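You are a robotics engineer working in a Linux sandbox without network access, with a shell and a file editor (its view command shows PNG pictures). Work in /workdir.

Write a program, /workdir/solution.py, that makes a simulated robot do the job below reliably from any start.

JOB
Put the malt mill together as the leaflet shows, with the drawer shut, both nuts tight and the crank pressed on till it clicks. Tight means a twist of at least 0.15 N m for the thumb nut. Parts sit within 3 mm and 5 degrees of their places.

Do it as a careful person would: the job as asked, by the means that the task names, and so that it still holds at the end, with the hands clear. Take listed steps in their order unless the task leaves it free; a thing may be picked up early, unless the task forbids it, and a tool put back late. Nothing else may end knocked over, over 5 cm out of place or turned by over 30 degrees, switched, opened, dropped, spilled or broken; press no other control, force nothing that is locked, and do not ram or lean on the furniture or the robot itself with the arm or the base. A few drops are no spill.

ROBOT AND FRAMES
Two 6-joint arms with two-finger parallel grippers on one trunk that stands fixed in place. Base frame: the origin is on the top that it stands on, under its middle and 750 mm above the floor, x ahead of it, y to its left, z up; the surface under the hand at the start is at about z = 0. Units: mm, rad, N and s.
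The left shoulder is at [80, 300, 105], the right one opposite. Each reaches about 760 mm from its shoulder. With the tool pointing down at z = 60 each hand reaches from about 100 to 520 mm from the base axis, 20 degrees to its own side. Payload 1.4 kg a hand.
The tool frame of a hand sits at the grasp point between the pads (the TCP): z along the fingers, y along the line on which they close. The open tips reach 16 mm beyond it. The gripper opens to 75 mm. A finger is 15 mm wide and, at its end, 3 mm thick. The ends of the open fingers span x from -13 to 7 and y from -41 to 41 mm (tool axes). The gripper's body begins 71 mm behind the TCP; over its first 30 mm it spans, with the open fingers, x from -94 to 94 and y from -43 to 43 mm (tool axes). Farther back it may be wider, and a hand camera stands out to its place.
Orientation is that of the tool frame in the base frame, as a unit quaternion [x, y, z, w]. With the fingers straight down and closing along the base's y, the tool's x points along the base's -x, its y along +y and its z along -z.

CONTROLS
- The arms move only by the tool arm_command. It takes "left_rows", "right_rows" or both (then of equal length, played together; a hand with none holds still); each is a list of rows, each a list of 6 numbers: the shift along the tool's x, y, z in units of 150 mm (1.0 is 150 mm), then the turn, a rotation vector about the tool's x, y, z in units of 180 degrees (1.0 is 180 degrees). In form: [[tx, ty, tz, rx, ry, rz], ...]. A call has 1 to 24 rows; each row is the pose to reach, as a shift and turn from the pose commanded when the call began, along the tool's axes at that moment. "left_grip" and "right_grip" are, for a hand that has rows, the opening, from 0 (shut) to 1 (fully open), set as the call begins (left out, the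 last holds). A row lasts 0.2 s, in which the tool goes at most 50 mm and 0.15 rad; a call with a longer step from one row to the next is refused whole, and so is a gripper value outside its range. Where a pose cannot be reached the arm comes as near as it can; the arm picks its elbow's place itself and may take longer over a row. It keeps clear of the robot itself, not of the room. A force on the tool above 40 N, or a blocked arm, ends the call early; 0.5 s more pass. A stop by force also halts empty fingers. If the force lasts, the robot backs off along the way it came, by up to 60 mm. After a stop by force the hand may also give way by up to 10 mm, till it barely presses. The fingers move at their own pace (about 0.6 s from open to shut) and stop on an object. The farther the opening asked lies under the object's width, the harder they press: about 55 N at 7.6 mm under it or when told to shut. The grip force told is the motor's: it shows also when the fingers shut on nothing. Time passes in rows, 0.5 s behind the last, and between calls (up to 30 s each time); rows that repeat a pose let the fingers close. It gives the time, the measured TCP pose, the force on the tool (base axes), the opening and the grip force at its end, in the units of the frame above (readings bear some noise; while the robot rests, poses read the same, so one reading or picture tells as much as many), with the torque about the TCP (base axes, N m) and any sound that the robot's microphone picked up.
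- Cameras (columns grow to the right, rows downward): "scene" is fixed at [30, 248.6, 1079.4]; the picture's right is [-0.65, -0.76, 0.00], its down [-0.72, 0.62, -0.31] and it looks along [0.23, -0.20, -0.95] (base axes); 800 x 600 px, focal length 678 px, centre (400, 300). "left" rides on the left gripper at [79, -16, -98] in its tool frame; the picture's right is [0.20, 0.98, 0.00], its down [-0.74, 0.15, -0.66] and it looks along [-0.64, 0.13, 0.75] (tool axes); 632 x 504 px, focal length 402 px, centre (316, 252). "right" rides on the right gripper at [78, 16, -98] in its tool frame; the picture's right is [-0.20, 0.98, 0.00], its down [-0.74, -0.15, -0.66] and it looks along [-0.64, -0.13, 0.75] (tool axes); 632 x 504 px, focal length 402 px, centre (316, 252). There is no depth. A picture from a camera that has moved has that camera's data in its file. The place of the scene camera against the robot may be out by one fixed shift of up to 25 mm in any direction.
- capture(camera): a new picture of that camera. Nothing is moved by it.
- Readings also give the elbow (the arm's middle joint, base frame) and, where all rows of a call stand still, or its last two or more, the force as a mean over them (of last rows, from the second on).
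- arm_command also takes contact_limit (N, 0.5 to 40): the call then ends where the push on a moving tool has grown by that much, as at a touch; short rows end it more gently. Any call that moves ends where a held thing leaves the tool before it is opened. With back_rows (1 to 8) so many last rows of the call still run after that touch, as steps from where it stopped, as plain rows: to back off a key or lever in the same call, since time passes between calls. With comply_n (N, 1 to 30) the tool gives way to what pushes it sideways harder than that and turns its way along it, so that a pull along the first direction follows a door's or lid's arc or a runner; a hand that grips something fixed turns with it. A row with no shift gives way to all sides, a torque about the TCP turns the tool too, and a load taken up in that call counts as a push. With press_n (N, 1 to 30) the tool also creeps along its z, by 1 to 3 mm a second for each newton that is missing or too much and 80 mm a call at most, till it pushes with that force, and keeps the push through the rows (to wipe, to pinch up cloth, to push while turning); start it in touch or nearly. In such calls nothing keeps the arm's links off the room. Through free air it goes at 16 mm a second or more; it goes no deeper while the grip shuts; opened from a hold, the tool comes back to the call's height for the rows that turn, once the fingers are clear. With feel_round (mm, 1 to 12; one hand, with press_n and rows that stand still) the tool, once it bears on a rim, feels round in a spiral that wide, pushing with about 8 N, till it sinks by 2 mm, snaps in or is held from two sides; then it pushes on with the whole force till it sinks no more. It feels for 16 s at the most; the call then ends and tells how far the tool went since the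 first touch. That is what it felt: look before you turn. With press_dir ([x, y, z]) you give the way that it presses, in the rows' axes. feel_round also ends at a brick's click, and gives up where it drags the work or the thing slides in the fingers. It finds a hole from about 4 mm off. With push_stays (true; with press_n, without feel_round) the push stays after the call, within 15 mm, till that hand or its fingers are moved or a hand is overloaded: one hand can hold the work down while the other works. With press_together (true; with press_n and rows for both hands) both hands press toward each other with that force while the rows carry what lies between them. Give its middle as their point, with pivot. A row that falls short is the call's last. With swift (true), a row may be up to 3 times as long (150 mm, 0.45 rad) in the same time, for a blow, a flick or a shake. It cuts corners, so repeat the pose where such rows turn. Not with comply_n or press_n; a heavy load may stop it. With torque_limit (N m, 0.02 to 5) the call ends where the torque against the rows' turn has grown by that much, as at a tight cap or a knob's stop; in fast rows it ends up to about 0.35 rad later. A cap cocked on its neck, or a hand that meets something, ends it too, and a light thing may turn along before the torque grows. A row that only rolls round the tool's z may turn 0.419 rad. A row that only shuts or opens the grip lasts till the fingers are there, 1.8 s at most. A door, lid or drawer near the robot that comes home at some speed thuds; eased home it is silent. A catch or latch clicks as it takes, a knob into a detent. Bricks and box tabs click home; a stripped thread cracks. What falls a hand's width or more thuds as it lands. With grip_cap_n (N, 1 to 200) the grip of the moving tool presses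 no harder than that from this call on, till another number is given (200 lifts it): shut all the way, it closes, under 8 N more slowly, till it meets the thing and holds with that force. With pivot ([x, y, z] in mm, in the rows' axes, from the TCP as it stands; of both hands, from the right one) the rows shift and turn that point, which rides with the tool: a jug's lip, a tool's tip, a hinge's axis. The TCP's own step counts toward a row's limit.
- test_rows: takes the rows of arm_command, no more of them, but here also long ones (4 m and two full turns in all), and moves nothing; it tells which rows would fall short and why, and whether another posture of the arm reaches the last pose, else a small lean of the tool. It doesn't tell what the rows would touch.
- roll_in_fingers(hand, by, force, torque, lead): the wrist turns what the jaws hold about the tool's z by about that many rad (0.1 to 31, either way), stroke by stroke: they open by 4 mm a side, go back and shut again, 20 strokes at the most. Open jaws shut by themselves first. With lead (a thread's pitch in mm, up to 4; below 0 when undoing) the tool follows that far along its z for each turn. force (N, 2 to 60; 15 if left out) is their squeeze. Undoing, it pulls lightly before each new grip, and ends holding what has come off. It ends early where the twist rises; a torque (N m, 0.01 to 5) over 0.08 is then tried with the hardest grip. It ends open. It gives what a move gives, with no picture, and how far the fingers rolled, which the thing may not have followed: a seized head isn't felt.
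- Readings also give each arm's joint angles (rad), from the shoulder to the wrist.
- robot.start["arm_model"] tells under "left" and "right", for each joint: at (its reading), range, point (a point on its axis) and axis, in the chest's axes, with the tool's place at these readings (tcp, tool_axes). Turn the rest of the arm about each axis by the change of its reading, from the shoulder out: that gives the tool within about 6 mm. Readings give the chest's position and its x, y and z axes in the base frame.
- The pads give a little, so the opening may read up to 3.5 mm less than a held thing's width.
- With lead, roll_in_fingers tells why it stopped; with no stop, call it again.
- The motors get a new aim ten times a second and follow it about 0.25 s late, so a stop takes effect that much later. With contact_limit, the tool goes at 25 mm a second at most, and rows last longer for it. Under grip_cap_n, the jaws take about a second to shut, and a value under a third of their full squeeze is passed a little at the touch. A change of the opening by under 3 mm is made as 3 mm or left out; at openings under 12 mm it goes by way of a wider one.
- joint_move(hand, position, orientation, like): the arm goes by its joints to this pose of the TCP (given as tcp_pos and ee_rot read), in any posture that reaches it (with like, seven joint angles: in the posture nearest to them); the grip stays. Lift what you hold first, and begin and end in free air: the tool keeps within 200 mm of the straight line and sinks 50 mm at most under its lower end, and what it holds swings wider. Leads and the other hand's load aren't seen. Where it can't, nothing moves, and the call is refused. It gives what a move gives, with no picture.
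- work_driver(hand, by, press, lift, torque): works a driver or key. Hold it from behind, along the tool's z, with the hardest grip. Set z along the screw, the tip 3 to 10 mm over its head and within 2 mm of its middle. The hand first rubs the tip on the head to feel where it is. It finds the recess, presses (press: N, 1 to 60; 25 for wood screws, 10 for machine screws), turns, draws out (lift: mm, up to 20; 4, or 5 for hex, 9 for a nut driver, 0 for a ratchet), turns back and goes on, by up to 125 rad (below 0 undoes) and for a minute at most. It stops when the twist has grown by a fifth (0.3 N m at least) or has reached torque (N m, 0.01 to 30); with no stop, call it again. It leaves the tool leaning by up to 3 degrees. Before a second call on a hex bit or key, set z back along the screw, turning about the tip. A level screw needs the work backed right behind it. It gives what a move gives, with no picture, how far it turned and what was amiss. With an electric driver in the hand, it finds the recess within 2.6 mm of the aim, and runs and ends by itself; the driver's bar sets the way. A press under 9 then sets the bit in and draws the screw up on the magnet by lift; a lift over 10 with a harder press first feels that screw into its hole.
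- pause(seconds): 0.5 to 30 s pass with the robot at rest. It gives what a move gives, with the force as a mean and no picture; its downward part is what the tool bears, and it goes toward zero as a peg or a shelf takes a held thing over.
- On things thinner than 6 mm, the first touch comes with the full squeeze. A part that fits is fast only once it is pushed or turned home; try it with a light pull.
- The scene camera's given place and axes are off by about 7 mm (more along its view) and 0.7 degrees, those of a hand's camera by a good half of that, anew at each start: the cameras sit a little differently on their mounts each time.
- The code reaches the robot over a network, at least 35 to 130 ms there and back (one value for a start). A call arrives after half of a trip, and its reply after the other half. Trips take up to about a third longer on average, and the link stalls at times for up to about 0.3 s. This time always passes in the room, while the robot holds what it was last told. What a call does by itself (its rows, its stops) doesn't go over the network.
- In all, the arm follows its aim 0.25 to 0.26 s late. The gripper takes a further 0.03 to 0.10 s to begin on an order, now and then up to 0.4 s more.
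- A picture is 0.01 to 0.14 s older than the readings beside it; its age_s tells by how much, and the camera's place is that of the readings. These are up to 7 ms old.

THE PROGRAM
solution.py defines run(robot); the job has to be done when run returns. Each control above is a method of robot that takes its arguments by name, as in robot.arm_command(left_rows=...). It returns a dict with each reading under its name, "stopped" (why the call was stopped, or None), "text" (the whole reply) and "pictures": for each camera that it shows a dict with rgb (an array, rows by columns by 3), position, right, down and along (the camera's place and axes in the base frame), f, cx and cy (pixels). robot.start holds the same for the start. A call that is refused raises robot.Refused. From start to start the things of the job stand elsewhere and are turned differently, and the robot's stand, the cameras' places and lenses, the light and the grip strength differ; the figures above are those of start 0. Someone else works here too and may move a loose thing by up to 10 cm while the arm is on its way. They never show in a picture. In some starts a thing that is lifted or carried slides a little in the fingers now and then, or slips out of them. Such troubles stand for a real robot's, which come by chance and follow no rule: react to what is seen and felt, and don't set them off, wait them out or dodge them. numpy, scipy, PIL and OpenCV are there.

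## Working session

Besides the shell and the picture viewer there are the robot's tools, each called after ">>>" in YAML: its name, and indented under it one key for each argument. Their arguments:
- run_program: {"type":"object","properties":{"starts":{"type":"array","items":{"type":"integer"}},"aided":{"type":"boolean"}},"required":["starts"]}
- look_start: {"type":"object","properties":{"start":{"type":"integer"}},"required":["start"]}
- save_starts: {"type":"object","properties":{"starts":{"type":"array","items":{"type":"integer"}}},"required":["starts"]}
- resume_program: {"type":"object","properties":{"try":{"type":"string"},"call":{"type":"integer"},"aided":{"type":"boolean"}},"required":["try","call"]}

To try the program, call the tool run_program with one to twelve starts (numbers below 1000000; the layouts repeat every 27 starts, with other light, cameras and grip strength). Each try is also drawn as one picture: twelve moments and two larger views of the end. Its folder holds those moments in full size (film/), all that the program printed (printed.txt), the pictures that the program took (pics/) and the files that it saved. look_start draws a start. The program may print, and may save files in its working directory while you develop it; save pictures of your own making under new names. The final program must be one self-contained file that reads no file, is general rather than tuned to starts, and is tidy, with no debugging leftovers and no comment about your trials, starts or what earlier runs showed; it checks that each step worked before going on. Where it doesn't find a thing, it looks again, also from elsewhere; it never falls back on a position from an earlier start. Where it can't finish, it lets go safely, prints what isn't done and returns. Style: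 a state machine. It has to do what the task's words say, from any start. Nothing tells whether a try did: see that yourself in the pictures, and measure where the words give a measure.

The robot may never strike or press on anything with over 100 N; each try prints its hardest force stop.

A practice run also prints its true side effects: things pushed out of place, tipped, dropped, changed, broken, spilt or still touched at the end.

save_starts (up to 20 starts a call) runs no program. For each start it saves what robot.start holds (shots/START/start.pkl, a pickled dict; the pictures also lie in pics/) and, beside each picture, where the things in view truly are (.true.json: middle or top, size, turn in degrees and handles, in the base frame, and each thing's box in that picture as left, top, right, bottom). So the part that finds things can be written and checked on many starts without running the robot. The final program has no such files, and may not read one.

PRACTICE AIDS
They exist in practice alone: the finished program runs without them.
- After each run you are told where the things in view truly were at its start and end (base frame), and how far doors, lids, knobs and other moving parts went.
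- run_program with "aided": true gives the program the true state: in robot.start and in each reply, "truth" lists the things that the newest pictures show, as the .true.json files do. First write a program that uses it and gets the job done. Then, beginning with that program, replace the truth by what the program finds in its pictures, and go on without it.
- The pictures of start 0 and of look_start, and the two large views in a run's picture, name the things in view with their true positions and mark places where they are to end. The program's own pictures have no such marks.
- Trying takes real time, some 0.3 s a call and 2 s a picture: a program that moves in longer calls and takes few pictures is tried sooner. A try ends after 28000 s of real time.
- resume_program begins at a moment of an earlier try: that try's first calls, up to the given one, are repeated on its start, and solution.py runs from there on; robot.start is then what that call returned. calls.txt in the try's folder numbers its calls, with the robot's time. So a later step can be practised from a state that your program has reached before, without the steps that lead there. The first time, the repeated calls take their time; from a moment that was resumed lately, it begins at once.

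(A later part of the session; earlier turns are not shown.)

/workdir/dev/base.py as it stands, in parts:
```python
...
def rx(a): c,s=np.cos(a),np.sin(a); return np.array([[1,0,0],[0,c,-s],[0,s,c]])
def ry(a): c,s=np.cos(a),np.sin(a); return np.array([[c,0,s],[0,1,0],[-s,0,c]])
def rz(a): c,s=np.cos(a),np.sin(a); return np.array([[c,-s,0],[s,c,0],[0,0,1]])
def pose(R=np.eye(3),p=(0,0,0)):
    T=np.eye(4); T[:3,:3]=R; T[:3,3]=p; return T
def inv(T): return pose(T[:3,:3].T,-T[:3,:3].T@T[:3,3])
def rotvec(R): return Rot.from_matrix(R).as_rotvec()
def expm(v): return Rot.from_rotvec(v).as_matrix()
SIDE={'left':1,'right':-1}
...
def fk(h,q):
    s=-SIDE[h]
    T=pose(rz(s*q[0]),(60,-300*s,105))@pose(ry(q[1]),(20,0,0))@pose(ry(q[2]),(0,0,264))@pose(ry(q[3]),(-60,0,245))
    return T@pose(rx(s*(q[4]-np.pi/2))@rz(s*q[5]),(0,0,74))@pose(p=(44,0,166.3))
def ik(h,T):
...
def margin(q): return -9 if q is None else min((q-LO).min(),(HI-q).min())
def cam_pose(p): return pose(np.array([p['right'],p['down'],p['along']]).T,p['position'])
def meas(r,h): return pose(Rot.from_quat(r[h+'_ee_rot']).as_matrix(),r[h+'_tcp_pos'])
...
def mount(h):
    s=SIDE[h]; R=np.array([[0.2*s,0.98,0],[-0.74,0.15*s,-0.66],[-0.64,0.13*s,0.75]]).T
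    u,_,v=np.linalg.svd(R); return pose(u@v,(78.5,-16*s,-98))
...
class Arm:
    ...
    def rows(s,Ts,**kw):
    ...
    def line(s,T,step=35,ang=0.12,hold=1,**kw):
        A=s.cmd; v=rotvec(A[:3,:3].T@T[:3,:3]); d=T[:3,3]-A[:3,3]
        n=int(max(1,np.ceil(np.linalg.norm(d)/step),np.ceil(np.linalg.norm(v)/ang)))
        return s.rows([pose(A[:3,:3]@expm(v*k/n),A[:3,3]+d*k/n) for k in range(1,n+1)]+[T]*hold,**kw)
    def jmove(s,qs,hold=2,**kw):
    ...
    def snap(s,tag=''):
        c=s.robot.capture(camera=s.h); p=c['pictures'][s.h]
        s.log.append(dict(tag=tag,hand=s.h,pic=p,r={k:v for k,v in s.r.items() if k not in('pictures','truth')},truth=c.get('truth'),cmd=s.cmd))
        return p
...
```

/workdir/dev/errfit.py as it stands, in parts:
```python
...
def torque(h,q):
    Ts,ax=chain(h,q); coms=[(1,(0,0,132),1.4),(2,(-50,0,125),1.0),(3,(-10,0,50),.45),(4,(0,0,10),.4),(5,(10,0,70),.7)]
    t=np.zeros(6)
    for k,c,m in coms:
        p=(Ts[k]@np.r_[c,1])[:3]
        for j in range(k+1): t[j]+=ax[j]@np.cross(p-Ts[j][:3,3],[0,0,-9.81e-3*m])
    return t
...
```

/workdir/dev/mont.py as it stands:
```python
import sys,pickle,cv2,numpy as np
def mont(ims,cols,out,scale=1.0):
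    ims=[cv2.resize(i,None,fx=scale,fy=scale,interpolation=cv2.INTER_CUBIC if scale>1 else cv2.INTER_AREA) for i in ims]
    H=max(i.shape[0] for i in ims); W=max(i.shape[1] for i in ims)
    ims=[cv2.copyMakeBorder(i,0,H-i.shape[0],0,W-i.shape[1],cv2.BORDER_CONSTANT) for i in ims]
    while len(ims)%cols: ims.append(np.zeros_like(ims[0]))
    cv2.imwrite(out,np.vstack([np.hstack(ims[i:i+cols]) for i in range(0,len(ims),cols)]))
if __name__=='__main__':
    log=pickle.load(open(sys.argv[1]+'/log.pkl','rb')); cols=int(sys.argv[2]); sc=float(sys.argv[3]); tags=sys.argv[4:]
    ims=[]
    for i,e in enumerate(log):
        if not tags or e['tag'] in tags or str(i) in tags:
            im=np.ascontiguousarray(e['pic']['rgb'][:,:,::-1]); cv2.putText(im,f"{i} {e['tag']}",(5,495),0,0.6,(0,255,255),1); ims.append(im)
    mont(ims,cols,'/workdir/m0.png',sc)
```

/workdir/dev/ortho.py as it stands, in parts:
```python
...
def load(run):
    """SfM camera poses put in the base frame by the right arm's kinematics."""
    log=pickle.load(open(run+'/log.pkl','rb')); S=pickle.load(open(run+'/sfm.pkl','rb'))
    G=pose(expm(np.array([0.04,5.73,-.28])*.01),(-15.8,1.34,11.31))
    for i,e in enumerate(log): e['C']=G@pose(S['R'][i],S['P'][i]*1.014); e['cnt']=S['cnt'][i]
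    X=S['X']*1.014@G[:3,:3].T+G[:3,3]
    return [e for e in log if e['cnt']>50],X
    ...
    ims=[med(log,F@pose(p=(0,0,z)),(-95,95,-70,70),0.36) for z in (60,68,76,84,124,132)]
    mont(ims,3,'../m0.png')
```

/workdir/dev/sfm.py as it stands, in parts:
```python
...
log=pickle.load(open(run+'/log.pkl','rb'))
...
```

View /workdir/m0.png

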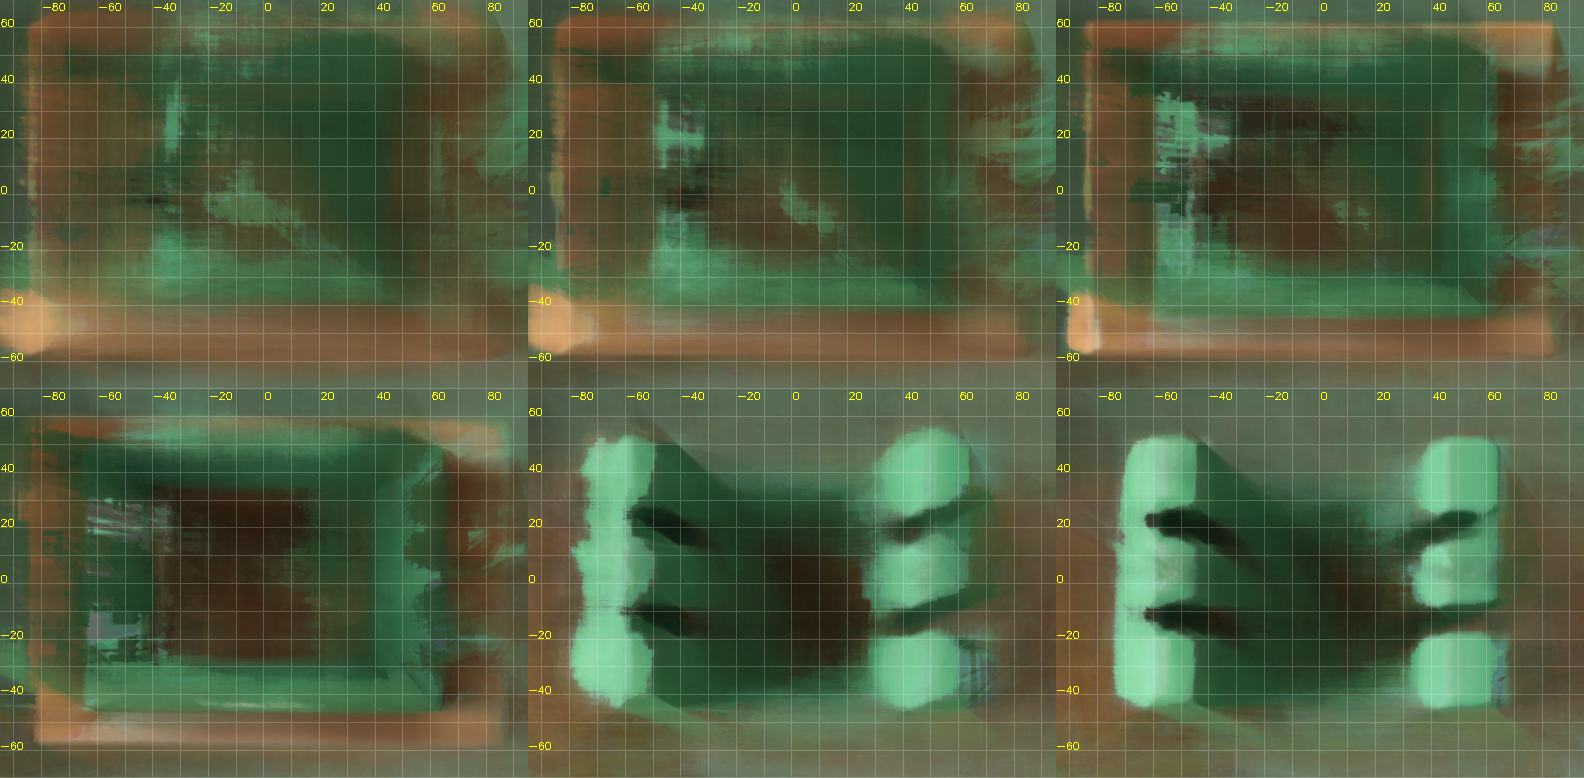

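```bash
cd /workdir/dev; cat > shape.py <<'E'
from base import *
from scipy.spatial import ConvexHull, cKDTree
F=401.5
def box(x,y,z,mat): return np.array([[a,b,c] for a in x for b in y for c in z],float),mat,False
def rod(axis,profile,mat,at=(0,0),n=20):
    a=(np.arange(n)+.5)*2*np.pi/n; k=2/(1+np.cos(np.pi/n))
    P=np.array([[at[0]+k*r*np.cos(t),at[1]+k*r*np.sin(t),h] for h,r in profile for t in a])
    return P[:,{'z':[0,1,2],'x':[2,0,1],'y':[0,2,1]}[axis]],mat,True
def hull(P,mat): return np.array(P,float),mat,False
class Shape:
    def __init__(s,solids,rings=(),step=2.0):
        s.solids=solids; planes=[]; rows=[]; base=0
        for k,(V,mat,smooth) in enumerate(solids):
            eq=ConvexHull(V).equations
            eq=eq[[i for i in range(len(eq)) if not (np.abs(eq[:i]-eq[i])@[1,1,1,.01]<1e-4).any()]]
            planes.append(eq); on=np.abs(V@eq[:,:3].T+eq[:,3])<1e-3
            for i,j in zip(*np.nonzero(np.triu(on.T.astype(int)@on>=2,1))):
                v=np.nonzero(on[:,i]&on[:,j])[0]; d=np.cross(eq[i,:3],eq[j,:3]); t=V[v]@d; a,b=v[t.argmin()],v[t.argmax()]
                L=np.linalg.norm(V[b]-V[a]); n=max(1,round(L/step))
                if L<.3: continue
                soft=eq[i,:3]@eq[j,:3]>(0.8 if smooth else .95)
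                for f in (np.arange(n)+.5)/n: rows.append(np.r_[V[a]+f*(V[b]-V[a]),(V[b]-V[a])/L,eq[i,:3],eq[j,:3],soft,L/n,base+a,base+b,f])
            base+=len(V)
        s.planes=np.vstack(planes).astype(np.float32); s.first=np.cumsum([0]+[len(p) for p in planes[:-1]])
        s.mats=np.array([m for _,m,_ in solids]); E=np.array(rows)
        a=(np.arange(12)+.5)*np.pi/6; u=E[:,6:9]; w=np.cross(E[:,3:6],u)
        ring=E[:,None,:3]+.25*(np.cos(a)[:,None]*u[:,None]+np.sin(a)[:,None]*w[:,None])
        d=s.depths(ring.reshape(-1,3)); inside=(d.min(1)<0).reshape(-1,12); mat=s.mats[d.argmin(1)].reshape(-1,12)
        mixed=np.array([len(set(m[i]))>1 for m,i in zip(mat,inside)]); own=np.arccos(np.clip((E[:,6:9]*E[:,9:12]).sum(1),-1,1))
        n=inside.sum(1); keep=(n<12)&((n!=6)|mixed|(own<.7))
        E=E[keep]
        dup={j for i,j in cKDTree(E[:,:3]).query_pairs(.45*step) if abs(E[i,3:6]@E[j,3:6])>.999 and np.linalg.norm(np.cross(E[i,:3]-E[j,:3],E[i,3:6]))<.05 and not E[i,12]}
        E=np.delete(E,list(dup),0)
        for c,nrm,r in rings:
            c,nrm=np.array(c,float),np.array(nrm,float); u=np.cross(nrm,[.3,.5,.8]); u/=np.linalg.norm(u); w=np.cross(nrm,u); m=max(12,int(6.3*r/step))
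            E=np.vstack([E]+[np.r_[c+r*(u*np.cos(t)+w*np.sin(t)),w*np.cos(t)-u*np.sin(t),nrm,nrm,0,6.3*r/m,-1,-1,0] for t in np.arange(m)*2*np.pi/m])
        s.E=E; s.V=np.vstack([v for v,_,_ in solids]); s.centre=(s.V.min(0)+s.V.max(0))/2; s.radius=np.linalg.norm(s.V-s.centre,axis=1).max()
    def depths(s,P):
        return np.maximum.reduceat(P.astype(np.float32)@s.planes[:,:3].T+s.planes[:,3],s.first,axis=1)
    def hits(s,eye,P,grow=-.12):
        """per ray and solid: entry fraction along eye->P (inf on a miss)"""
        a=(s.planes[:,:3]@eye+s.planes[:,3]-grow).astype(np.float32); d=(P-eye).astype(np.float32)@s.planes[:,:3].T
        with np.errstate(divide='ignore',invalid='ignore'): t=-a/d
        t0=np.maximum.reduceat(np.where(d<0,t,0),s.first,axis=1); t1=np.minimum.reduceat(np.where(d>=0,t,np.inf),s.first,axis=1)
        return np.where(t0<t1,t0,np.inf)
    def outline(s,T,blockers=()):
        eye=inv(T)[:3,3]; E=s.E; v=eye-E[:,:3]; f1=(v*E[:,6:9]).sum(1)>0; f2=(v*E[:,9:12]).sum(1)>0
        c=E[:,:3]@T[:3,:3].T+T[:3,3]; uv=c[:,:2]/np.maximum(c[:,2:],1)*F
        I=np.nonzero(np.where(E[:,12]>0,f1!=f2,f1|f2)&(c[:,2]>25)&(abs(uv[:,0])<312)&(abs(uv[:,1])<248))[0]
        if len(I): I=I[s.hits(eye,E[I,:3]).min(1)>=1]
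        for B,TB,grow in blockers:
            if len(I): M=inv(TB); I=I[B.hits(M[:3,3],c[I]@M[:3,:3].T+M[:3,3],grow).min(1)>=1]
        return I
def project(T,P,D):
    """pixels, image normals, and d(normal offset)/d(camera point)"""
    c=P@T[:3,:3].T+T[:3,3]; d=D@T[:3,:3].T; x=c[:,:2]/c[:,2:]
    t=d[:,:2]-x*d[:,2:]; L=np.linalg.norm(t,axis=1,keepdims=True)+1e-9; n=np.c_[-t[:,1],t[:,0]]/L
    g=np.c_[n,-(n*x).sum(1)]*F/c[:,2:]
    return x*F+[315.5,251.5],n,g,(L*F/c[:,2:])[:,0]
def prep(rgb): return cv2.GaussianBlur(np.sqrt(rgb.astype(np.float32)+6)*16,(0,0),.7)
def profiles(img,uv,n,reach):
    s=np.arange(-reach-.5,reach+.6,.5); t=np.c_[n[:,1],-n[:,0]]; acc=0
    for k in (-1.5,0,1.5):
        p=(uv[:,None]+s[:,None]*n[:,None]+k*t[:,None]).astype(np.float32)
        acc=acc+cv2.remap(img,p[...,0],p[...,1],cv2.INTER_LINEAR,borderMode=cv2.BORDER_REPLICATE)
    return np.linalg.norm(acc[:,2:]-acc[:,:-2],axis=2)/3
def peaks(G,reach):
    a,b,c=G[:,:-2],G[:,1:-1],G[:,2:]; pk=(b>a)&(b>=c)&(b>2)
    pos=np.arange(-reach+.5,reach,.5)+.25*np.where(pk,(a-c)/np.minimum(a-2*b+c,-1e-6),0)
    return pos,np.where(pk,b/(b+6),0)
def nearest(pos,st,sig,pred=0):
    w=st*np.exp(-.5*((pos-np.reshape(pred,(-1,1)))/sig)**2); k=w.argmax(1); i=np.arange(len(k))
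    return pos[i,k],w[i,k]**2/(w.sum(1)+.05)
def draw(im,S,T,col=(0,0,255),scale=1,blockers=()):
    I=S.outline(T,blockers)
    if not len(I): return
    uv=project(T,S.E[I,:3],S.E[I,3:6])[0]
    for p in (uv+.5)*scale: im[int(np.clip(p[1],0,im.shape[0]-1)),int(np.clip(p[0],0,im.shape[1]-1))]=col; cv2.circle(im,(int(p[0]),int(p[1])),1 if scale>=2 else 0,col,-1)
E
cat > /workdir/solution.py <<'E'
import sys; sys.path.insert(0,'/workdir/dev')
from base import *
def run(robot):
    rng=np.random.default_rng(2)
    R=Arm(robot,'right'); L=Arm(robot,'left')
    upT=lambda h:pose(ry(np.pi-0.7),(330,300*SIDE[h],280))
    R.line(upT('right'),hold=3); L.line(upT('left'),hold=3)
    tr=robot.start['truth']
    def free(T):
        pts=np.array([T@[x,y,z,1] for x,y,z in [(a,b,c) for a in(-94,0,94) for b in(-75,0,75) for c in (-71,-130)]+[(0,b,c) for b in(-50,50) for c in (16,-30)]])[:,:3]
        if pts[:,2].min()<75 or pts[:,0].max()>540 or np.hypot(pts[:,0],pts[:,1]).min()<110: return False
        for t in tr:
            if t['name'] in('malt mill frame','mill hopper'):
                if ((np.hypot(*(pts[:,:2]-t['centre'][:2]).T)<130)&(pts[:,2]<185)).any(): return False
        return True
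    for A,names in ((R,['frame','drive','crank','cap','nut']),(L,['frame','hopper','drawer','lid'])):
        for name in names:
            c=[t for t in tr if t['name'].endswith(name) or t['name'].startswith(name)]; views=[]
            for _ in range(200000):
                F=c[len(views)%len(c)]['centre']; big=name in('frame','hopper')
                d=rng.normal(size=3); d[2]=abs(d[2])*.8; d/=np.linalg.norm(d); eye=F+d*(rng.uniform(200,330) if big else rng.uniform(150,240))
                cc=np.array([rng.uniform(-.2,.2),rng.uniform(-.35,-.2),1]); cc/=np.linalg.norm(cc)
                T=pose(expm(d*rng.uniform(0,6.28))@Rot.align_vectors([-d],[cc])[0].as_matrix(),eye)@inv(mount(A.h)); q=ik(A.h,T)
                if margin(q)<0.05 or not free(T) or T[2,2]>0.1: continue
                if any(np.linalg.norm(d-v[1])<.4 for v in views if v[2]==F): continue
                q0=ik(A.h,upT(A.h))
                if all(free(fk(A.h,q0+(q-q0)*u)) for u in np.linspace(0,1,15)): views.append((q,d,F))
                if len(views)>=(10 if big else 8) or _>15000: break
            q=ik(A.h,A.cmd); views=[v[0] for v in views]
            while views:
                q1=views.pop(int(np.argmin([np.abs(v-q).sum() for v in views])))
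                ok=all(free(fk(A.h,q+(q1-q)*u)) for u in np.linspace(0,1,15))
                A.jmove([q1] if ok else [ik(A.h,upT(A.h)),q1]); q=q1; A.snap(name)
        A.jmove([ik(A.h,upT(A.h))])
    pickle.dump(R.log+L.log,open('log.pkl','wb'))
E
```

```text
(no output)
```

>>> run_program:
  starts: [4]
  aided: true

```text
start 4: the program ran to its end; ended at 263 s after 161 calls; force stops 0; side effects: none; picture: runs/007_start4/film.png
truly, at the start (base frame, mm): malt mill frame middle [286.0, -31.0, 77.0], turned -97.0 degrees; short roller middle [251.0, -263.0, 30.0], turned -92.0 degrees; drive roller middle [272.0, -328.0, 30.0], turned -92.0 degrees; bearing cap middle [370.0, -248.0, 24.0], turned -107.0 degrees; bearing cap middle [444.0, -167.0, 24.0], turned -94.0 degrees; mill hopper middle [434.0, 213.0, 80.0], turned -81.0 degrees; hopper lid middle [417.0, 433.0, 31.0], turned -166.0 degrees; grist drawer middle [266.0, 233.0, 36.0], turned -81.0 degrees; thumb nut middle [454.0, -214.0, 16.0], turned 73.0 degrees; thumb nut middle [332.0, -180.0, 16.0], turned -139.0 degrees; mill crank middle [424.0, -346.0, 19.0], turned -2.0 degrees; hopper board middle [343.0, 275.0, 9.0], turned -81.0 degrees; roller board middle [336.0, -273.0, 20.0], turned -92.0 degrees; malt mill leaflet middle [651.0, 11.0, 133.0], turned -88.0 degrees
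truly, at the end (base frame, mm): malt mill frame middle [286.0, -31.0, 77.0], turned -97.0 degrees; short roller middle [251.0, -263.0, 30.0], turned -92.0 degrees; drive roller middle [272.0, -328.0, 30.0], turned -92.0 degrees; bearing cap middle [370.0, -248.0, 24.0], turned -107.0 degrees; bearing cap middle [444.0, -167.0, 24.0], turned -94.0 degrees; mill hopper middle [434.0, 213.0, 80.0], turned -81.0 degrees; hopper lid middle [400.0, 509.0, 20.0], turned -154.0 degrees; grist drawer middle [266.0, 233.0, 36.0], turned -81.0 degrees; thumb nut middle [454.0, -214.0, 16.0], turned 73.0 degrees; thumb nut middle [332.0, -180.0, 16.0], turned -139.0 degrees; mill crank middle [424.0, -346.0, 19.0], turned -2.0 degrees; hopper board middle [343.0, 275.0, 9.0], turned -81.0 degrees; roller board middle [336.0, -273.0, 20.0], turned -92.0 degrees; malt mill leaflet middle [651.0, 11.0, 133.0], turned -88.0 degrees
  ! None {'right hand out of reach, approached as far as the arm can': "row 6 (row 6: the arm would meet the robot's body; short by 4.0 mm and 0.105 rad)"}
  ! None {'right hand out of reach, approached as far as the arm can': 'row 5 (row 5: joint 6 at its end (1 is at the shoulder); short by 5.0 mm and 0.052 rad)'}
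  ! None {'right hand out of reach, approached as far as the arm can': 'row 1 (row 1: joint 6 at its end (1 is at the shoulder); short by 5.0 mm and 0.07 rad)'}
  ! None {'right hand out of reach, approached as far as the arm can': 'row 4 (row 4: joint 4, 6 at its end (1 is at the shoulder); short by 6.0 mm and 0.052 rad)'}
  ! None {'right hand out of reach, approached as far as the arm can': 'row 7 (row 7: joint 4 at its end (1 is at the shoulder); short by 9.0 mm and 0.052 rad)'}
  ! None {'right hand out of reach, approached as far as the arm can': 'row 1 (row 1: joint 4 at its end (1 is at the shoulder); short by 35.0 mm and 0.017 rad)'}
  ! None {'right hand out of reach, approached as far as the arm can': 'row 3 (row 3: joint 4 at its end (1 is at the shoulder); short by 10.0 mm and 0.052 rad)'}
  ! None {'right hand out of reach, approached as far as the arm can': 'row 4 (row 4: joint 4 at its end (1 is at the shoulder); short by 10.0 mm and 0.07 rad)'}
  ! None {'right hand out of reach, approached as far as the arm can': 'row 9 (row 9: joint 6 at its end (1 is at the shoulder); short by 7.0 mm and 0.122 rad)'}
  ! None {'right hand out of reach, approached as far as the arm can': 'row 1 (row 1: joint 6 at its end (1 is at the shoulder); short by 30.0 mm and 0.105 rad)'}
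```

```bash
cd /workdir/dev
mkdir -p ../comb; python3 - <<'E'
import pickle
l=[]
for r in ('006_start4','007_start4','005_start4'): l+=pickle.load(open(f'../runs/{r}/log.pkl','rb'))
pickle.dump(l,open('../comb/log.pkl','wb'))
for i,e in enumerate(pickle.load(open('../runs/007_start4/log.pkl','rb'))):
    c=[t['centre'] for t in e['truth'] if 'lid' in t['name']]
    if i>50: print(i,e['tag'],c,e['r']['left_tcp_pos'])
E
python3 sfm.py ../comb | head -8; python3 mont.py ../runs/007_start4 5 0.5 frame
```

```text
51 hopper [[417.0, 433.0, 31.0]] [292.3, 215.2, 193.5]
52 hopper [[417.0, 433.0, 31.0]] [210.7, 274.9, 119.3]
53 hopper [[417.0, 433.0, 31.0]] [271.7, 280.5, 177.8]
54 hopper [[417.0, 433.0, 31.0]] [344.5, 234.4, 207.1]
55 hopper [[417.0, 433.0, 31.0]] [354.4, 219.9, 238.1]
56 hopper [[417.0, 433.0, 31.0]] [355.5, 416.0, 217.5]
57 hopper [[417.0, 433.0, 31.0]] [273.9, 288.8, 145.2]
58 hopper [[417.0, 433.0, 31.0]] [314.7, 488.8, 137.7]
59 drawer [[417.0, 433.0, 31.0]] [213.9, 294.5, 117.9]
60 drawer [[417.0, 433.0, 31.0]] [263.8, 276.4, 123.3]
61 drawer [[417.0, 433.0, 31.0]] [277.2, 310.1, 91.1]
62 drawer [[417.0, 433.0, 31.0]] [232.9, 312.0, 97.7]
63 drawer [[417.0, 433.0, 31.0]] [226.7, 265.9, 112.6]
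64 drawer [[417.0, 433.0, 31.0]] [219.4, 217.8, 131.4]
65 drawer [[417.0, 433.0, 31.0]] [209.1, 231.3, 125.0]
66 drawer [[417.0, 433.0, 31.0]] [194.5, 204.3, 107.6]
67 lid [[400.0, 509.0, 20.0]] [414.1, 459.7, 106.6]
68 lid [[400.0, 509.0, 20.0]] [401.0, 473.5, 117.1]
69 lid [[400.0, 509.0, 20.0]] [391.6, 439.0, 143.5]
70 lid [[400.0, 509.0, 20.0]] [347.8, 419.7, 118.4]
71 lid [[400.0, 509.0, 20.0]] [348.7, 455.6, 122.6]
72 lid [[400.0, 509.0, 20.0]] [375.8, 473.0, 133.8]
73 lid [[400.0, 509.0, 20.0]] [332.7, 450.1, 109.5]
74 lid [[400.0, 509.0, 20.0]] [413.8, 438.9, 139.6]
1498 pairs 4448 tracks
median 0.258690608326172 inl 0.861116352794656
[  0 178 319 325 311 167 230 125 103 269 208 204 220 148 123 147 131 119  44  99 121  52  58  72  16  73  11  51 189 246 309 267 332 276 354 307 200 271 206 307 248 361
 297 207 386 120  16 332 350 237 432 442 267 157 184  72 414 345 401 354 484 393 151 378 394 208 440 176 246 178 167 265 238 258 158 224 198 158 125  57 139 178 222 261
 139 129 173 154  56  58  58  59  99  86 204  47  39 139  24   0   0   0   3   3   0   4   0   9  16   0   0   0   0   0   0   0  50   0   0  39  14   0   9   9   9   0
   7   7   7   0   0   0 169  65 228 213  57 172  83   0  39   0  19  95  17   6   4  18   0  75   0   0  21  81  43   0  59  18  63   0   0   0  10   2   1  14   0 139
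  45 127  39   7 290   2   0   0  13 119   0 186   0   0 122]
right [0.01 0.43 1.27 1.43 1.57 0.01] [0. 0. 0.] [0. 0. 0.]
```

View /workdir/m0.png

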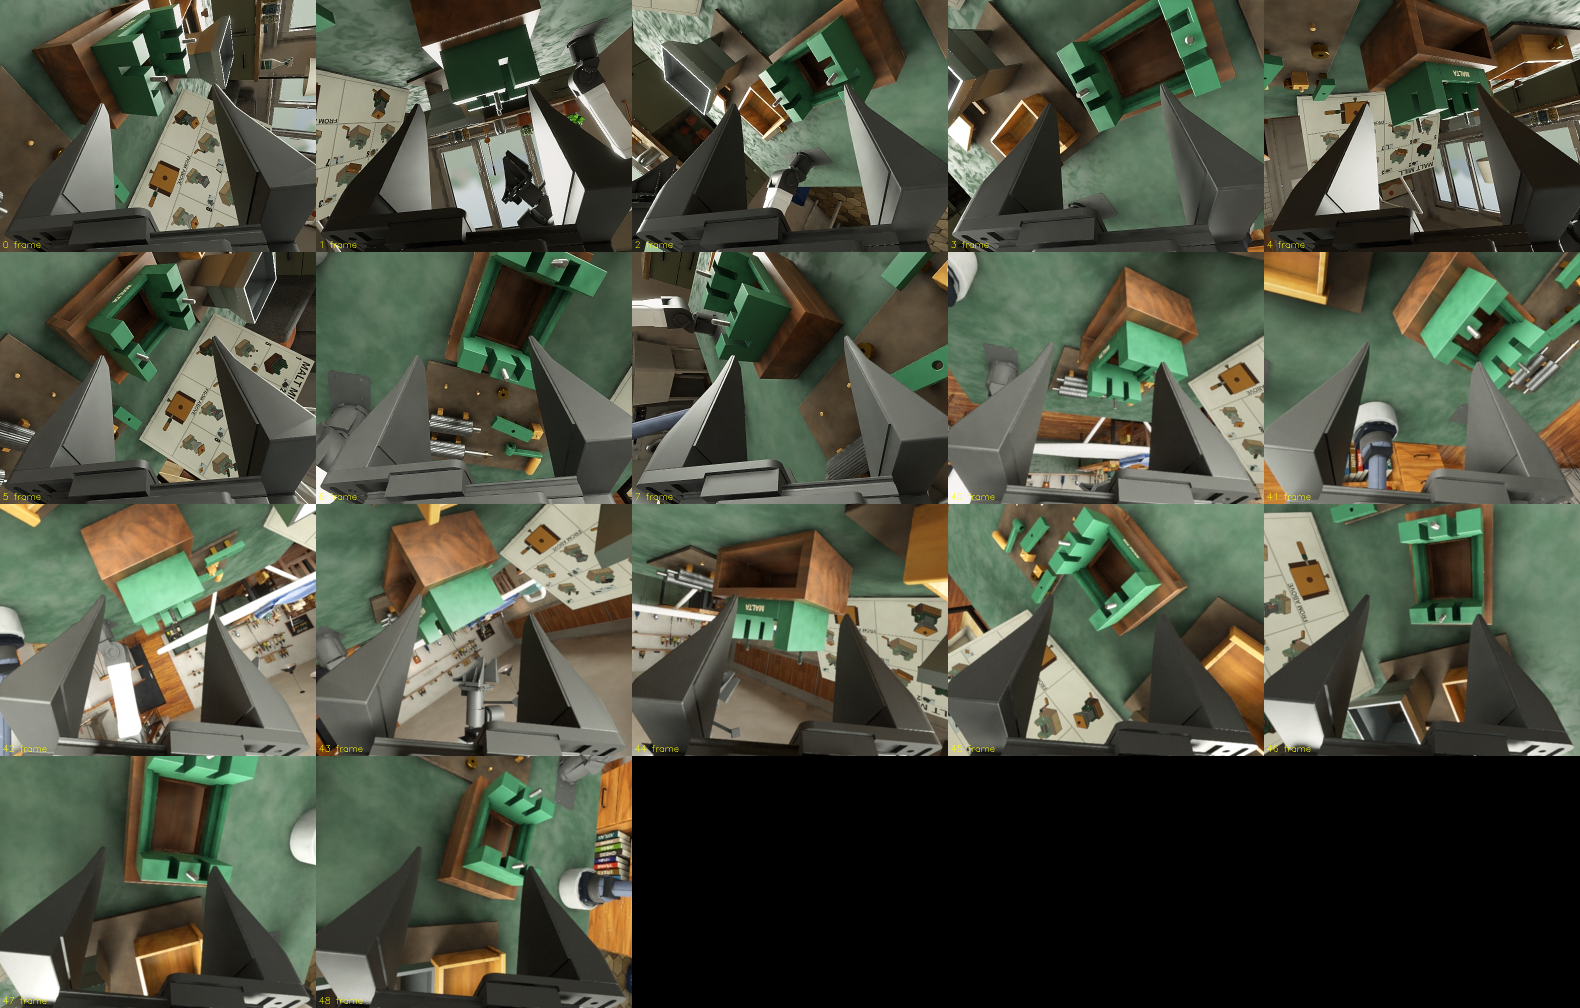

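```bash
cd /workdir/dev; cat > models0.py <<'E'
from shape import *
D=dict(fz=76,fb=8,fc=66,fw=73,fr=50,fox=43,foy=32,cx0=43,cx1=66,cy=47,cz=139,sy=17,sw=5.5,sx=60,sz=110,ry0=32,ry1=41,ry2=47,rz0=84,rz1=96,stx=54,str=3.5,
 rl=40,rr=16,pr=5,cl0=90,cl1=94,clr=8,
 ct=12,pgy=17,pgw=4.5,pgx=4.5,pgo=0,chr=4,
 nr=10.8,nh=3.5,
 hl=20,hr=11,a0=14,a1=20,aw=6,kl=75,kr=9,ae=82,
 dx=71,dy0=-51,dy1=51,dz=52,dt=6,db=5,df=-59,dfx=75,dfz0=0,dfz1=55,dk0=-71,dk1=-79,dkr=9,dks=4,dkz=28,dkx=0,
 ht=3,hx=42,hy=40,hz0=62,hz1=92,hz2=129,
 lt=8,lp=56,lz=-6,lkr=11,lk0=20,lk1=32,lks=6,
 bx=30)
def frame(d):
    g='green';w='wood'; S=[box((-85,85),(-60,60),(0,d['fb']),w),box((-85,85),(d['fr'],60),(0,d['fz']),w)]
    for s in(-1,1):
        X=lambda a,b:(s*a,s*b)
        S+=[box(X(d['fw'],85),(-60,60),(0,d['fz']),w),box(X(d['fox'],85),(-60,60),(d['fc'],d['fz']),w),box((-85,85),X(d['foy'],60),(d['fc'],d['fz']),w)]
        cx=X(d['cx0'],d['cx1']); Z=(d['fz'],d['cz'])
        S+=[box(cx,(-d['cy'],d['cy']),(d['fz'],d['sz']),g),box(cx,(d['sy']+d['sw'],d['cy']),Z,g),box(cx,(-d['cy'],-d['sy']-d['sw']),Z,g),box(cx,(d['sw']-d['sy'],d['sy']-d['sw']),Z,g),
            box(X(d['sx'],d['cx1']),(-d['cy'] if s<0 else 0,d['cy']),Z,g),
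            box((-d['cx0']-1,d['cx0']+1),X(d['ry0'],d['ry2']),(d['fz'],d['rz0']),g),box((-d['cx0']-1,d['cx0']+1),X(d['ry1'],d['ry2']),(d['fz'],d['rz1']),g),
            rod('z',[(d['cz'],d['str']),(154,d['str'])],'steel',(s*d['stx'],0),12)]
    return S,()
def roller(d,end=59):
    S=[rod('x',[(-d['rl'],d['rr']),(d['rl'],d['rr'])],'steel'),rod('x',[(-59,d['pr']),(end,d['pr'])],'steel',n=12)]
    if end>59: S.append(rod('x',[(d['cl0'],d['clr']),(d['cl1'],d['clr'])],'brass',n=12))
    return S,()
def cap(d): return [box((-11,11),(-44,44),(0,d['ct']),'green')]+[box((d['pgo']-d['pgx'],d['pgo']+d['pgx']),(s*d['pgy']-d['pgw'],s*d['pgy']+d['pgw']),(d['ct']-32,0),'brass') for s in(-1,1)],[((0,0,d['ct']),(0,0,1),d['chr']),((0,0,0),(0,0,-1),d['chr'])]
def nut(d): return [rod('z',[(-7.5,d['nr']),(7.5,d['nr'])],'brass')],[((0,0,7.5*s),(0,0,s),d['nh']) for s in(-1,1)]
def crank(d): return [rod('x',[(0,d['hr']),(d['hl'],d['hr'])],'green'),box((d['a0'],d['a1']),(-d['aw'],d['aw']),(-d['ae'],0),'green'),rod('x',[(d['a1'],d['kr']-2),(d['a1']+4,d['kr']),(74,d['kr']),(78,d['kr']-2)],'pine',(0,-d['kl']))],[((0,0,0),(-1,0,0),5)]
def drawer(d):
    p='pine'; X=(-d['dx'],d['dx']); Y=(d['dy0'],d['dy1']); Z=(0,d['dz'])
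    return [box(X,Y,(0,d['db']),p),box(X,(d['dy1']-d['dt'],d['dy1']),Z,p),box((-d['dfx'],d['dfx']),(d['df'],d['dy0']),(d['dfz0'],d['dfz1']),p)]+[box((s*d['dx'],s*(d['dx']-d['dt'])),Y,Z,p) for s in(-1,1)]+[
      rod('y',[(d['dk0'],d['dks']),(d['df'],d['dks'])],'brass',(d['dkx'],d['dkz']),12),rod('y',[(d['dk1'],d['dkr']),(d['dk0'],d['dkr'])],'brass',(d['dkx'],d['dkz']))],()
def hopper(d):
    S=[]; t=d['ht']; lv=[(d['hx'],d['hy'],d['hz0']),(d['hx'],d['hy'],d['hz1']),(60,60,d['hz2']),(60,60,143)]
    for s in(-1,1):
        for k in range(3):
            S.append(hull([[u*(x-i),s*(y-i),z] for x,y,z in lv[k:k+2] for u in(-1,1) for i in(0,t)],'tin'))
            S.append(hull([[s*(x-i),u*(y-i),z] for x,y,z in lv[k:k+2] for u in(-1,1) for i in(0,t)],'tin'))
        S.append(box((-d['hx'],d['hx']),(s*d['hy'],s*(d['hy']-t)),(0,d['hz0']),'tin'))
    return S,()
def lid(d): return [box((-63,63),(-63,63),(0,d['lt']),'pine'),box((-d['lp'],d['lp']),(-d['lp'],d['lp']),(d['lz'],0),'pine'),rod('z',[(d['lt'],d['lks']),(d['lk0'],d['lks'])],'wood',n=12),rod('z',[(d['lk0'],d['lkr']),(d['lk1'],d['lkr'])],'wood')],()
def rboard(d): return [box((-120,120),(-150,150),(0,8),'board')],()
def hboard(d): return [box((-150,150),(-150,150),(0,8),'board')],()
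Z=lambda a,p:pose(rz(np.radians(a)),p)
OBJ={'frame':(frame,Z(-97,(286,-31,0))),'short':(roller,Z(-2,(251,-263,30))),'drive':(lambda d:roller(d,105),Z(-2,(272,-328,30))@pose(p=(-23,0,0))),
 'cap1':(cap,Z(-107,(370,-248,28))),'cap2':(cap,Z(-94,(444,-167,28))),'nut1':(nut,Z(0,(454,-214,15.5))),'nut2':(nut,Z(0,(332,-180,15.5))),
 'crank':(crank,Z(-92,(424,-346,19))@pose(rx(np.pi/2))@pose(p=(-39,0,36.5))),'drawer':(drawer,Z(-81,(266,233,8))@pose(p=(0,14,0))),'hopper':(hopper,Z(-81,(434,213,8))),
 'rboard':(rboard,Z(-92,(336,-273,0))),'hboard':(hboard,Z(-81,(343,275,0))),'lid':(lid,Z(-154,(400,509,6)))}
E
cat > initcams.py <<'E'
from errfit import *
log=pickle.load(open('../comb/log.pkl','rb')); S=pickle.load(open('../comb/sfm.pkl','rb')); Gs={}; out=[None]*len(log)
for h in('right','left'):
    A=[i for i,e in enumerate(log) if e['hand']==h]; I=[i for i in A if S['cnt'][i]>80]
    M=np.mean([inv(meas(log[i]['r'],h))@cam_pose(log[i]['pic']) for i in I],0); u,_,v=np.linalg.svd(M[:3,:3]); M[:3,:3]=u@v
    Q={i:ik(h,pose(S['R0'][i],S['P0'][i])@inv(M)) for i in A}; tau={i:torque(h,Q[i]) for i in A}
    model=lambda x,i:fk(h,Q[i]+np.radians(x[7:13]+x[19:25]*tau[i]))@M@pose(expm(np.radians(x[13:16])),x[16:19])
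    def res(x):
        G=pose(expm(x[:3]*.01),x[3:6]); o=[]
        for i in I:
            T=model(x,i); O=G@pose(S['R'][i],S['P'][i]*(1+x[6]*.01)); o.append(np.r_[O[:3,3]-T[:3,3],200*rotvec(O[:3,:3]@T[:3,:3].T)])
        return np.r_[np.ravel(o),x[:6]*.03,x[6:]*.1]
    f=least_squares(res,np.zeros(25),loss='soft_l1',max_nfev=15); x=f.x; Gs[h]=pose(expm(x[:3]*.01),x[3:6]); print(h,x,np.sqrt((f.fun[:6*len(I)].reshape(-1,6)**2).mean(0)))
    if h=='right': sc=1+x[6]*.01
    for i in A: out[i]=Gs['right']@pose(S['R'][i],S['P'][i]*sc) if S['cnt'][i]>80 else Gs['right']@inv(Gs[h])@model(x,i)
pickle.dump(out,open('../comb/cams0.pkl','wb'))
E
cat > dimfit.py <<'E'
from models0 import *
import models0
from mont import mont
log=pickle.load(open('../comb/log.pkl','rb')); C0=pickle.load(open('../comb/cams0.pkl','rb'))
def gmask(h):
    m=np.full((504,632),255,np.uint8)
    P=np.array([[0,430],[60,340],[190,200],[220,200],[240,410],[310,410],[320,440],[470,440],[415,160],[435,155],[490,210],[632,310],[632,504],[0,504]])
    if h=='left': P=np.c_[632-P[:,0],P[:,1]+8]; P[-2:,1]=504
    cv2.fillPoly(m,[P.astype(np.int32)],0); return m
MASK={h:gmask(h) for h in SIDE}; names=list(OBJ)
st=pickle.load(open('../comb/fit.pkl','rb')) if os.path.exists('../comb/fit.pkl') else dict(C=list(C0),O={n:OBJ[n][1] for n in names},D={})
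for k,v in D.items(): st['D'].setdefault(k,v)
def seen(i,n): return n!='lid' or any('lid' in t['name'] and t['centre'][1]>490 for t in log[i]['truth'])
def verts(n,d): return np.vstack([v for v,_,_ in OBJ[n][0](d)[0]])
def fit(sigs,dims,cams=True,only=None):
    keys=list(dims); nd=len(keys); no=len(names); N=nd+6*no+6*len(log)
    for sig in sigs:
        d=st['D']; SH={n:Shape(*OBJ[n][0](d)) for n in names}; dP={}
        for n in names:
            E=SH[n].E; a,b,f=E[:,14].astype(int),E[:,15].astype(int),E[:,16:17]; V=verts(n,d); dP[n]={}; r0=OBJ[n][0](d)[1]
            for j,k in enumerate(keys):
                d2=dict(d); d2[k]+=1; dV=verts(n,d2)-V; r1=OBJ[n][0](d2)[1]
                if abs(dV).max()>0 or r1!=r0:
                    m=dV[a]*(1-f)+dV[b]*f; rg=a<0; m[rg]=0
                    for (c0,n0,q0),(c1,_,q1) in zip(r0,r1):
                        w=rg&(E[:,6:9]@np.array(n0)>.9); m[w]=np.subtract(c1,c0)+(E[w,:3]-c0)/q0*(q1-q0)
                    dP[n][j]=m
        H=np.zeros((N,N)); g=np.zeros(N); tot={n:[0,0] for n in names}; reach=int(2.5*sig+2)
        for i,e in enumerate(log):
            img=prep(e['pic']['rgb']); Ci=inv(st['C'][i])
            for o,n in enumerate(names):
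                if not seen(i,n) or (only and n not in only): continue
                T=Ci@st['O'][n]; S=SH[n]
                I=S.outline(T,[(SH[m],Ci@st['O'][m],0) for m in names if m!=n and seen(i,m) and 'board' not in m])
                if len(I)<8: continue
                uv,nn,gg,L=project(T,S.E[I,:3],S.E[I,3:6]); k=MASK[e['hand']][uv[:,1].astype(int),uv[:,0].astype(int)]>0
                if k.sum()<8: continue
                I,uv,nn,gg,L=I[k],uv[k],nn[k],gg[k],L[k]
                r,w=nearest(*peaks(profiles(img,uv,nn,reach),reach),sig); tot[n][0]+=(abs(r)[w>.1]<.7).sum(); tot[n][1]+=len(r)
                w=w*np.minimum(L*S.E[I,13]/4,1)/max(sig,1)**2
                go=gg@T[:3,:3]; c=S.E[I,:3]@T[:3,:3].T+T[:3,3]
                J=np.hstack([go,np.cross(S.E[I,:3],go),-gg,-np.cross(c,gg)]+[(dP[n][j][I]*go).sum(1,keepdims=True) for j in dP[n]])
                ix=np.r_[nd+6*o+np.arange(6),nd+6*no+6*i+np.arange(6),list(dP[n])].astype(int)
                H[np.ix_(ix,ix)]+=J.T@(w[:,None]*J); g[ix]+=J.T@(w*r)
            ix=nd+6*no+6*i+np.arange(6); pw=np.r_[[1/1.5**2]*3,[1/.008**2]*3]*(1 if cams else 1e6); Dl=inv(st['C'][i])@C0[i]
            H[ix,ix]+=pw; g[ix]+=pw*np.r_[Dl[:3,3],rotvec(Dl[:3,:3])]*cams
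        ix=np.arange(nd+6*no); H[ix,ix]+=np.r_[[1]*nd,np.tile([.3,.3,.3,300,300,300],no)]
        x=np.linalg.solve(H,g)
        for j,k in enumerate(keys): d[k]+=float(x[j])
        for o,n in enumerate(names): v=x[nd+6*o:][:6]; st['O'][n]=st['O'][n]@pose(expm(v[3:]),v[:3])
        for i in range(len(log)): v=x[nd+6*no+6*i:][:6]; st['C'][i]=st['C'][i]@pose(expm(v[3:]),v[:3])
    print({n:round(float(a/max(b,1)),2) for n,(a,b) in tot.items()}); print({k:round(st['D'][k],1) for k in keys})
    pickle.dump(st,open('../comb/fit.pkl','wb'))
def show(n,count,size=400,cols=4,out='../m0.png',raw=False,skip=0):
    S=Shape(*OBJ[n][0](st['D']),step=1.5); c=[]
    for i,e in enumerate(log):
        if not seen(i,n): continue
        T=inv(st['C'][i])@st['O'][n]; I=S.outline(T)
        if len(I)<10: continue
        uv=project(T,S.E[I,:3],S.E[I,3:6])[0]; k=MASK[e['hand']][uv[:,1].astype(int),uv[:,0].astype(int)]>0
        allv=S.V@T[:3,:3].T+T[:3,3]; allv=allv[:,:2]/allv[:,2:]*F; fr=((abs(allv)<[316,252]).all(1)).mean()
        c.append([(k.mean()*fr)**3/np.linalg.norm(T[:3,3])*(1.3 if e['hand']=='right' else 1),i,T,uv,inv(T)[:3,3]-S.centre])
    ims=[]
    for q in range(count+skip):
        c.sort(key=lambda a:-a[0]); _,i,T,uv,v=c.pop(0)
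        for a in c: a[0]*=min(1,.2+np.linalg.norm(a[4]/np.linalg.norm(a[4])-v/np.linalg.norm(v)))
        if q<skip: continue
        m=(uv.min(0)+uv.max(0))/2; h=(uv.max(0)-uv.min(0)).max()/2+8; sc=size/2/h
        A=np.array([[sc,0,size/2-sc*m[0]],[0,sc,size/2-sc*m[1]]]); im=cv2.warpAffine(log[i]['pic']['rgb'][:,:,::-1],A,(size,size),flags=cv2.INTER_CUBIC); im=(255*(im/255)**.7).astype(np.uint8)
        if not raw:
            for p in uv@A[:,:2].T+A[:,2]: im[int(round(p[1])):int(round(p[1]))+2,int(round(p[0])):int(round(p[0]))+2]=(0,0,255)
        cv2.putText(im,str(i),(3,15),0,.5,(0,255,255)); ims.append(im)
    if out: mont(ims,cols,out)
    return ims
E
export OMP_NUM_THREADS=2; python3 initcams.py; rm -f ../comb/fit.pkl; time python3 -c "
from dimfit import *
fit([6,5,4],[],cams=False)
fit([4,3,3,2,2,1.5],[k for k in D],cams=False)
fit([2,1.5,1,1],[k for k in D])
show('frame',6,530,3)
"
```

```text
right [-0.66  5.88 -2.3  -6.72  1.16  8.19  1.02 -1.79  0.47 -1.91  0.27 -0.61  0.37 -0.04  0.03 -0.4   0.45  3.04 -0.7   0.    0.07  0.36  0.19  1.09  0.74] [0.46 0.46 0.33 0.36 0.3  0.44]
left [ -1.08   4.95   5.98 -11.02  -8.76   8.47   1.43  -3.89   0.21  -0.75   3.57  -2.07   3.17  -0.11  -0.05   0.02  -1.24  -1.34  -2.61   0.     0.06   0.15   0.1    1.16
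   0.96] [1.14 1.05 0.79 0.89 1.08 1.43]
{'frame': 0.18, 'short': 0.26, 'drive': 0.25, 'cap1': 0.27, 'cap2': 0.24, 'nut1': 0.22, 'nut2': 0.18, 'crank': 0.26, 'drawer': 0.21, 'hopper': 0.17, 'rboard': 0.2, 'hboard': 0.2, 'lid': 0.16}
{}
{'frame': 0.3, 'short': 0.44, 'drive': 0.41, 'cap1': 0.36, 'cap2': 0.34, 'nut1': 0.3, 'nut2': 0.25, 'crank': 0.32, 'drawer': 0.32, 'hopper': 0.24, 'rboard': 0.44, 'hboard': 0.4, 'lid': 0.2}
{'fz': 72.8, 'fb': 6.5, 'fc': 66.3, 'fw': 69.8, 'fr': 50.0, 'fox': 41.8, 'foy': 31.9, 'cx0': 42.0, 'cx1': 64.3, 'cy': 47.3, 'cz': 133.4, 'sy': 16.1, 'sw': 2.7, 'sx': 61.8, 'sz': 106.2, 'ry0': 32.6, 'ry1': 43.0, 'ry2': 46.7, 'rz0': 77.9, 'rz1': 93.2, 'stx': 53.4, 'str': 3.9, 'rl': 40.0, 'rr': 15.1, 'pr': 2.9, 'cl0': 90.5, 'cl1': 93.1, 'clr': 6.5, 'ct': 12.1, 'pgy': 16.9, 'pgw': 5.2, 'pgx': 3.8, 'pgo': -1.1, 'chr': 1.8, 'nr': 9.6, 'nh': 5.2, 'hl': 17.0, 'hr': 9.9, 'a0': 14.3, 'a1': 16.5, 'aw': 5.0, 'kl': 74.9, 'kr': 8.8, 'ae': 80.2, 'dx': 70.1, 'dy0': -50.4, 'dy1': 52.1, 'dz': 52.5, 'dt': 4.8, 'db': 7.1, 'df': -58.4, 'dfx': 75.1, 'dfz0': 2.4, 'dfz1': 56.9, 'dk0': -72.8, 'dk1': -79.3, 'dkr': 9.0, 'dks': 2.6, 'dkz': 29.9, 'dkx': -0.5, 'ht': 2.8, 'hx': 41.0, 'hy': 40.2, 'hz0': 65.6, 'hz1': 90.5, 'hz2': 129.2, 'lt': 9.1, 'lp': 56.0, 'lz': -6.0, 'lkr': 10.1, 'lk0': 19.6, 'lk1': 32.3, 'lks': 4.8, 'bx': 30.0}
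{'frame': 0.35, 'short': 0.49, 'drive': 0.5, 'cap1': 0.45, 'cap2': 0.57, 'nut1': 0.33, 'nut2': 0.29, 'crank': 0.45, 'drawer': 0.37, 'hopper': 0.27, 'rboard': 0.65, 'hboard': 0.63, 'lid': 0.26}
{'fz': 72.3, 'fb': 6.7, 'fc': 67.7, 'fw': 70.1, 'fr': 50.0, 'fox': 42.1, 'foy': 31.9, 'cx0': 42.1, 'cx1': 63.7, 'cy': 47.7, 'cz': 132.7, 'sy': 16.2, 'sw': 1.7, 'sx': 62.9, 'sz': 106.4, 'ry0': 32.8, 'ry1': 43.3, 'ry2': 46.8, 'rz0': 77.1, 'rz1': 92.9, 'stx': 53.5, 'str': 4.0, 'rl': 40.1, 'rr': 15.2, 'pr': 2.6, 'cl0': 91.2, 'cl1': 93.0, 'clr': 6.6, 'ct': 12.6, 'pgy': 16.7, 'pgw': 5.3, 'pgx': 4.0, 'pgo': 1.0, 'chr': 2.0, 'nr': 9.2, 'nh': 6.0, 'hl': 15.5, 'hr': 10.2, 'a0': 14.0, 'a1': 15.4, 'aw': 5.3, 'kl': 74.4, 'kr': 8.9, 'ae': 79.7, 'dx': 70.0, 'dy0': -50.3, 'dy1': 52.2, 'dz': 53.8, 'dt': 4.5, 'db': 10.2, 'df': -58.2, 'dfx': 75.3, 'dfz0': 4.0, 'dfz1': 58.2, 'dk0': -73.1, 'dk1': -79.4, 'dkr': 9.3, 'dks': 2.6, 'dkz': 31.5, 'dkx': -0.8, 'ht': 2.7, 'hx': 40.8, 'hy': 40.3, 'hz0': 66.3, 'hz1': 90.3, 'hz2': 129.3, 'lt': 8.9, 'lp': 56.0, 'lz': -6.0, 'lkr': 10.1, 'lk0': 20.0, 'lk1': 32.8, 'lks': 4.4, 'bx': 30.0}
real	1m41.325s
user	3m4.866s
sys	0m1.328s
```

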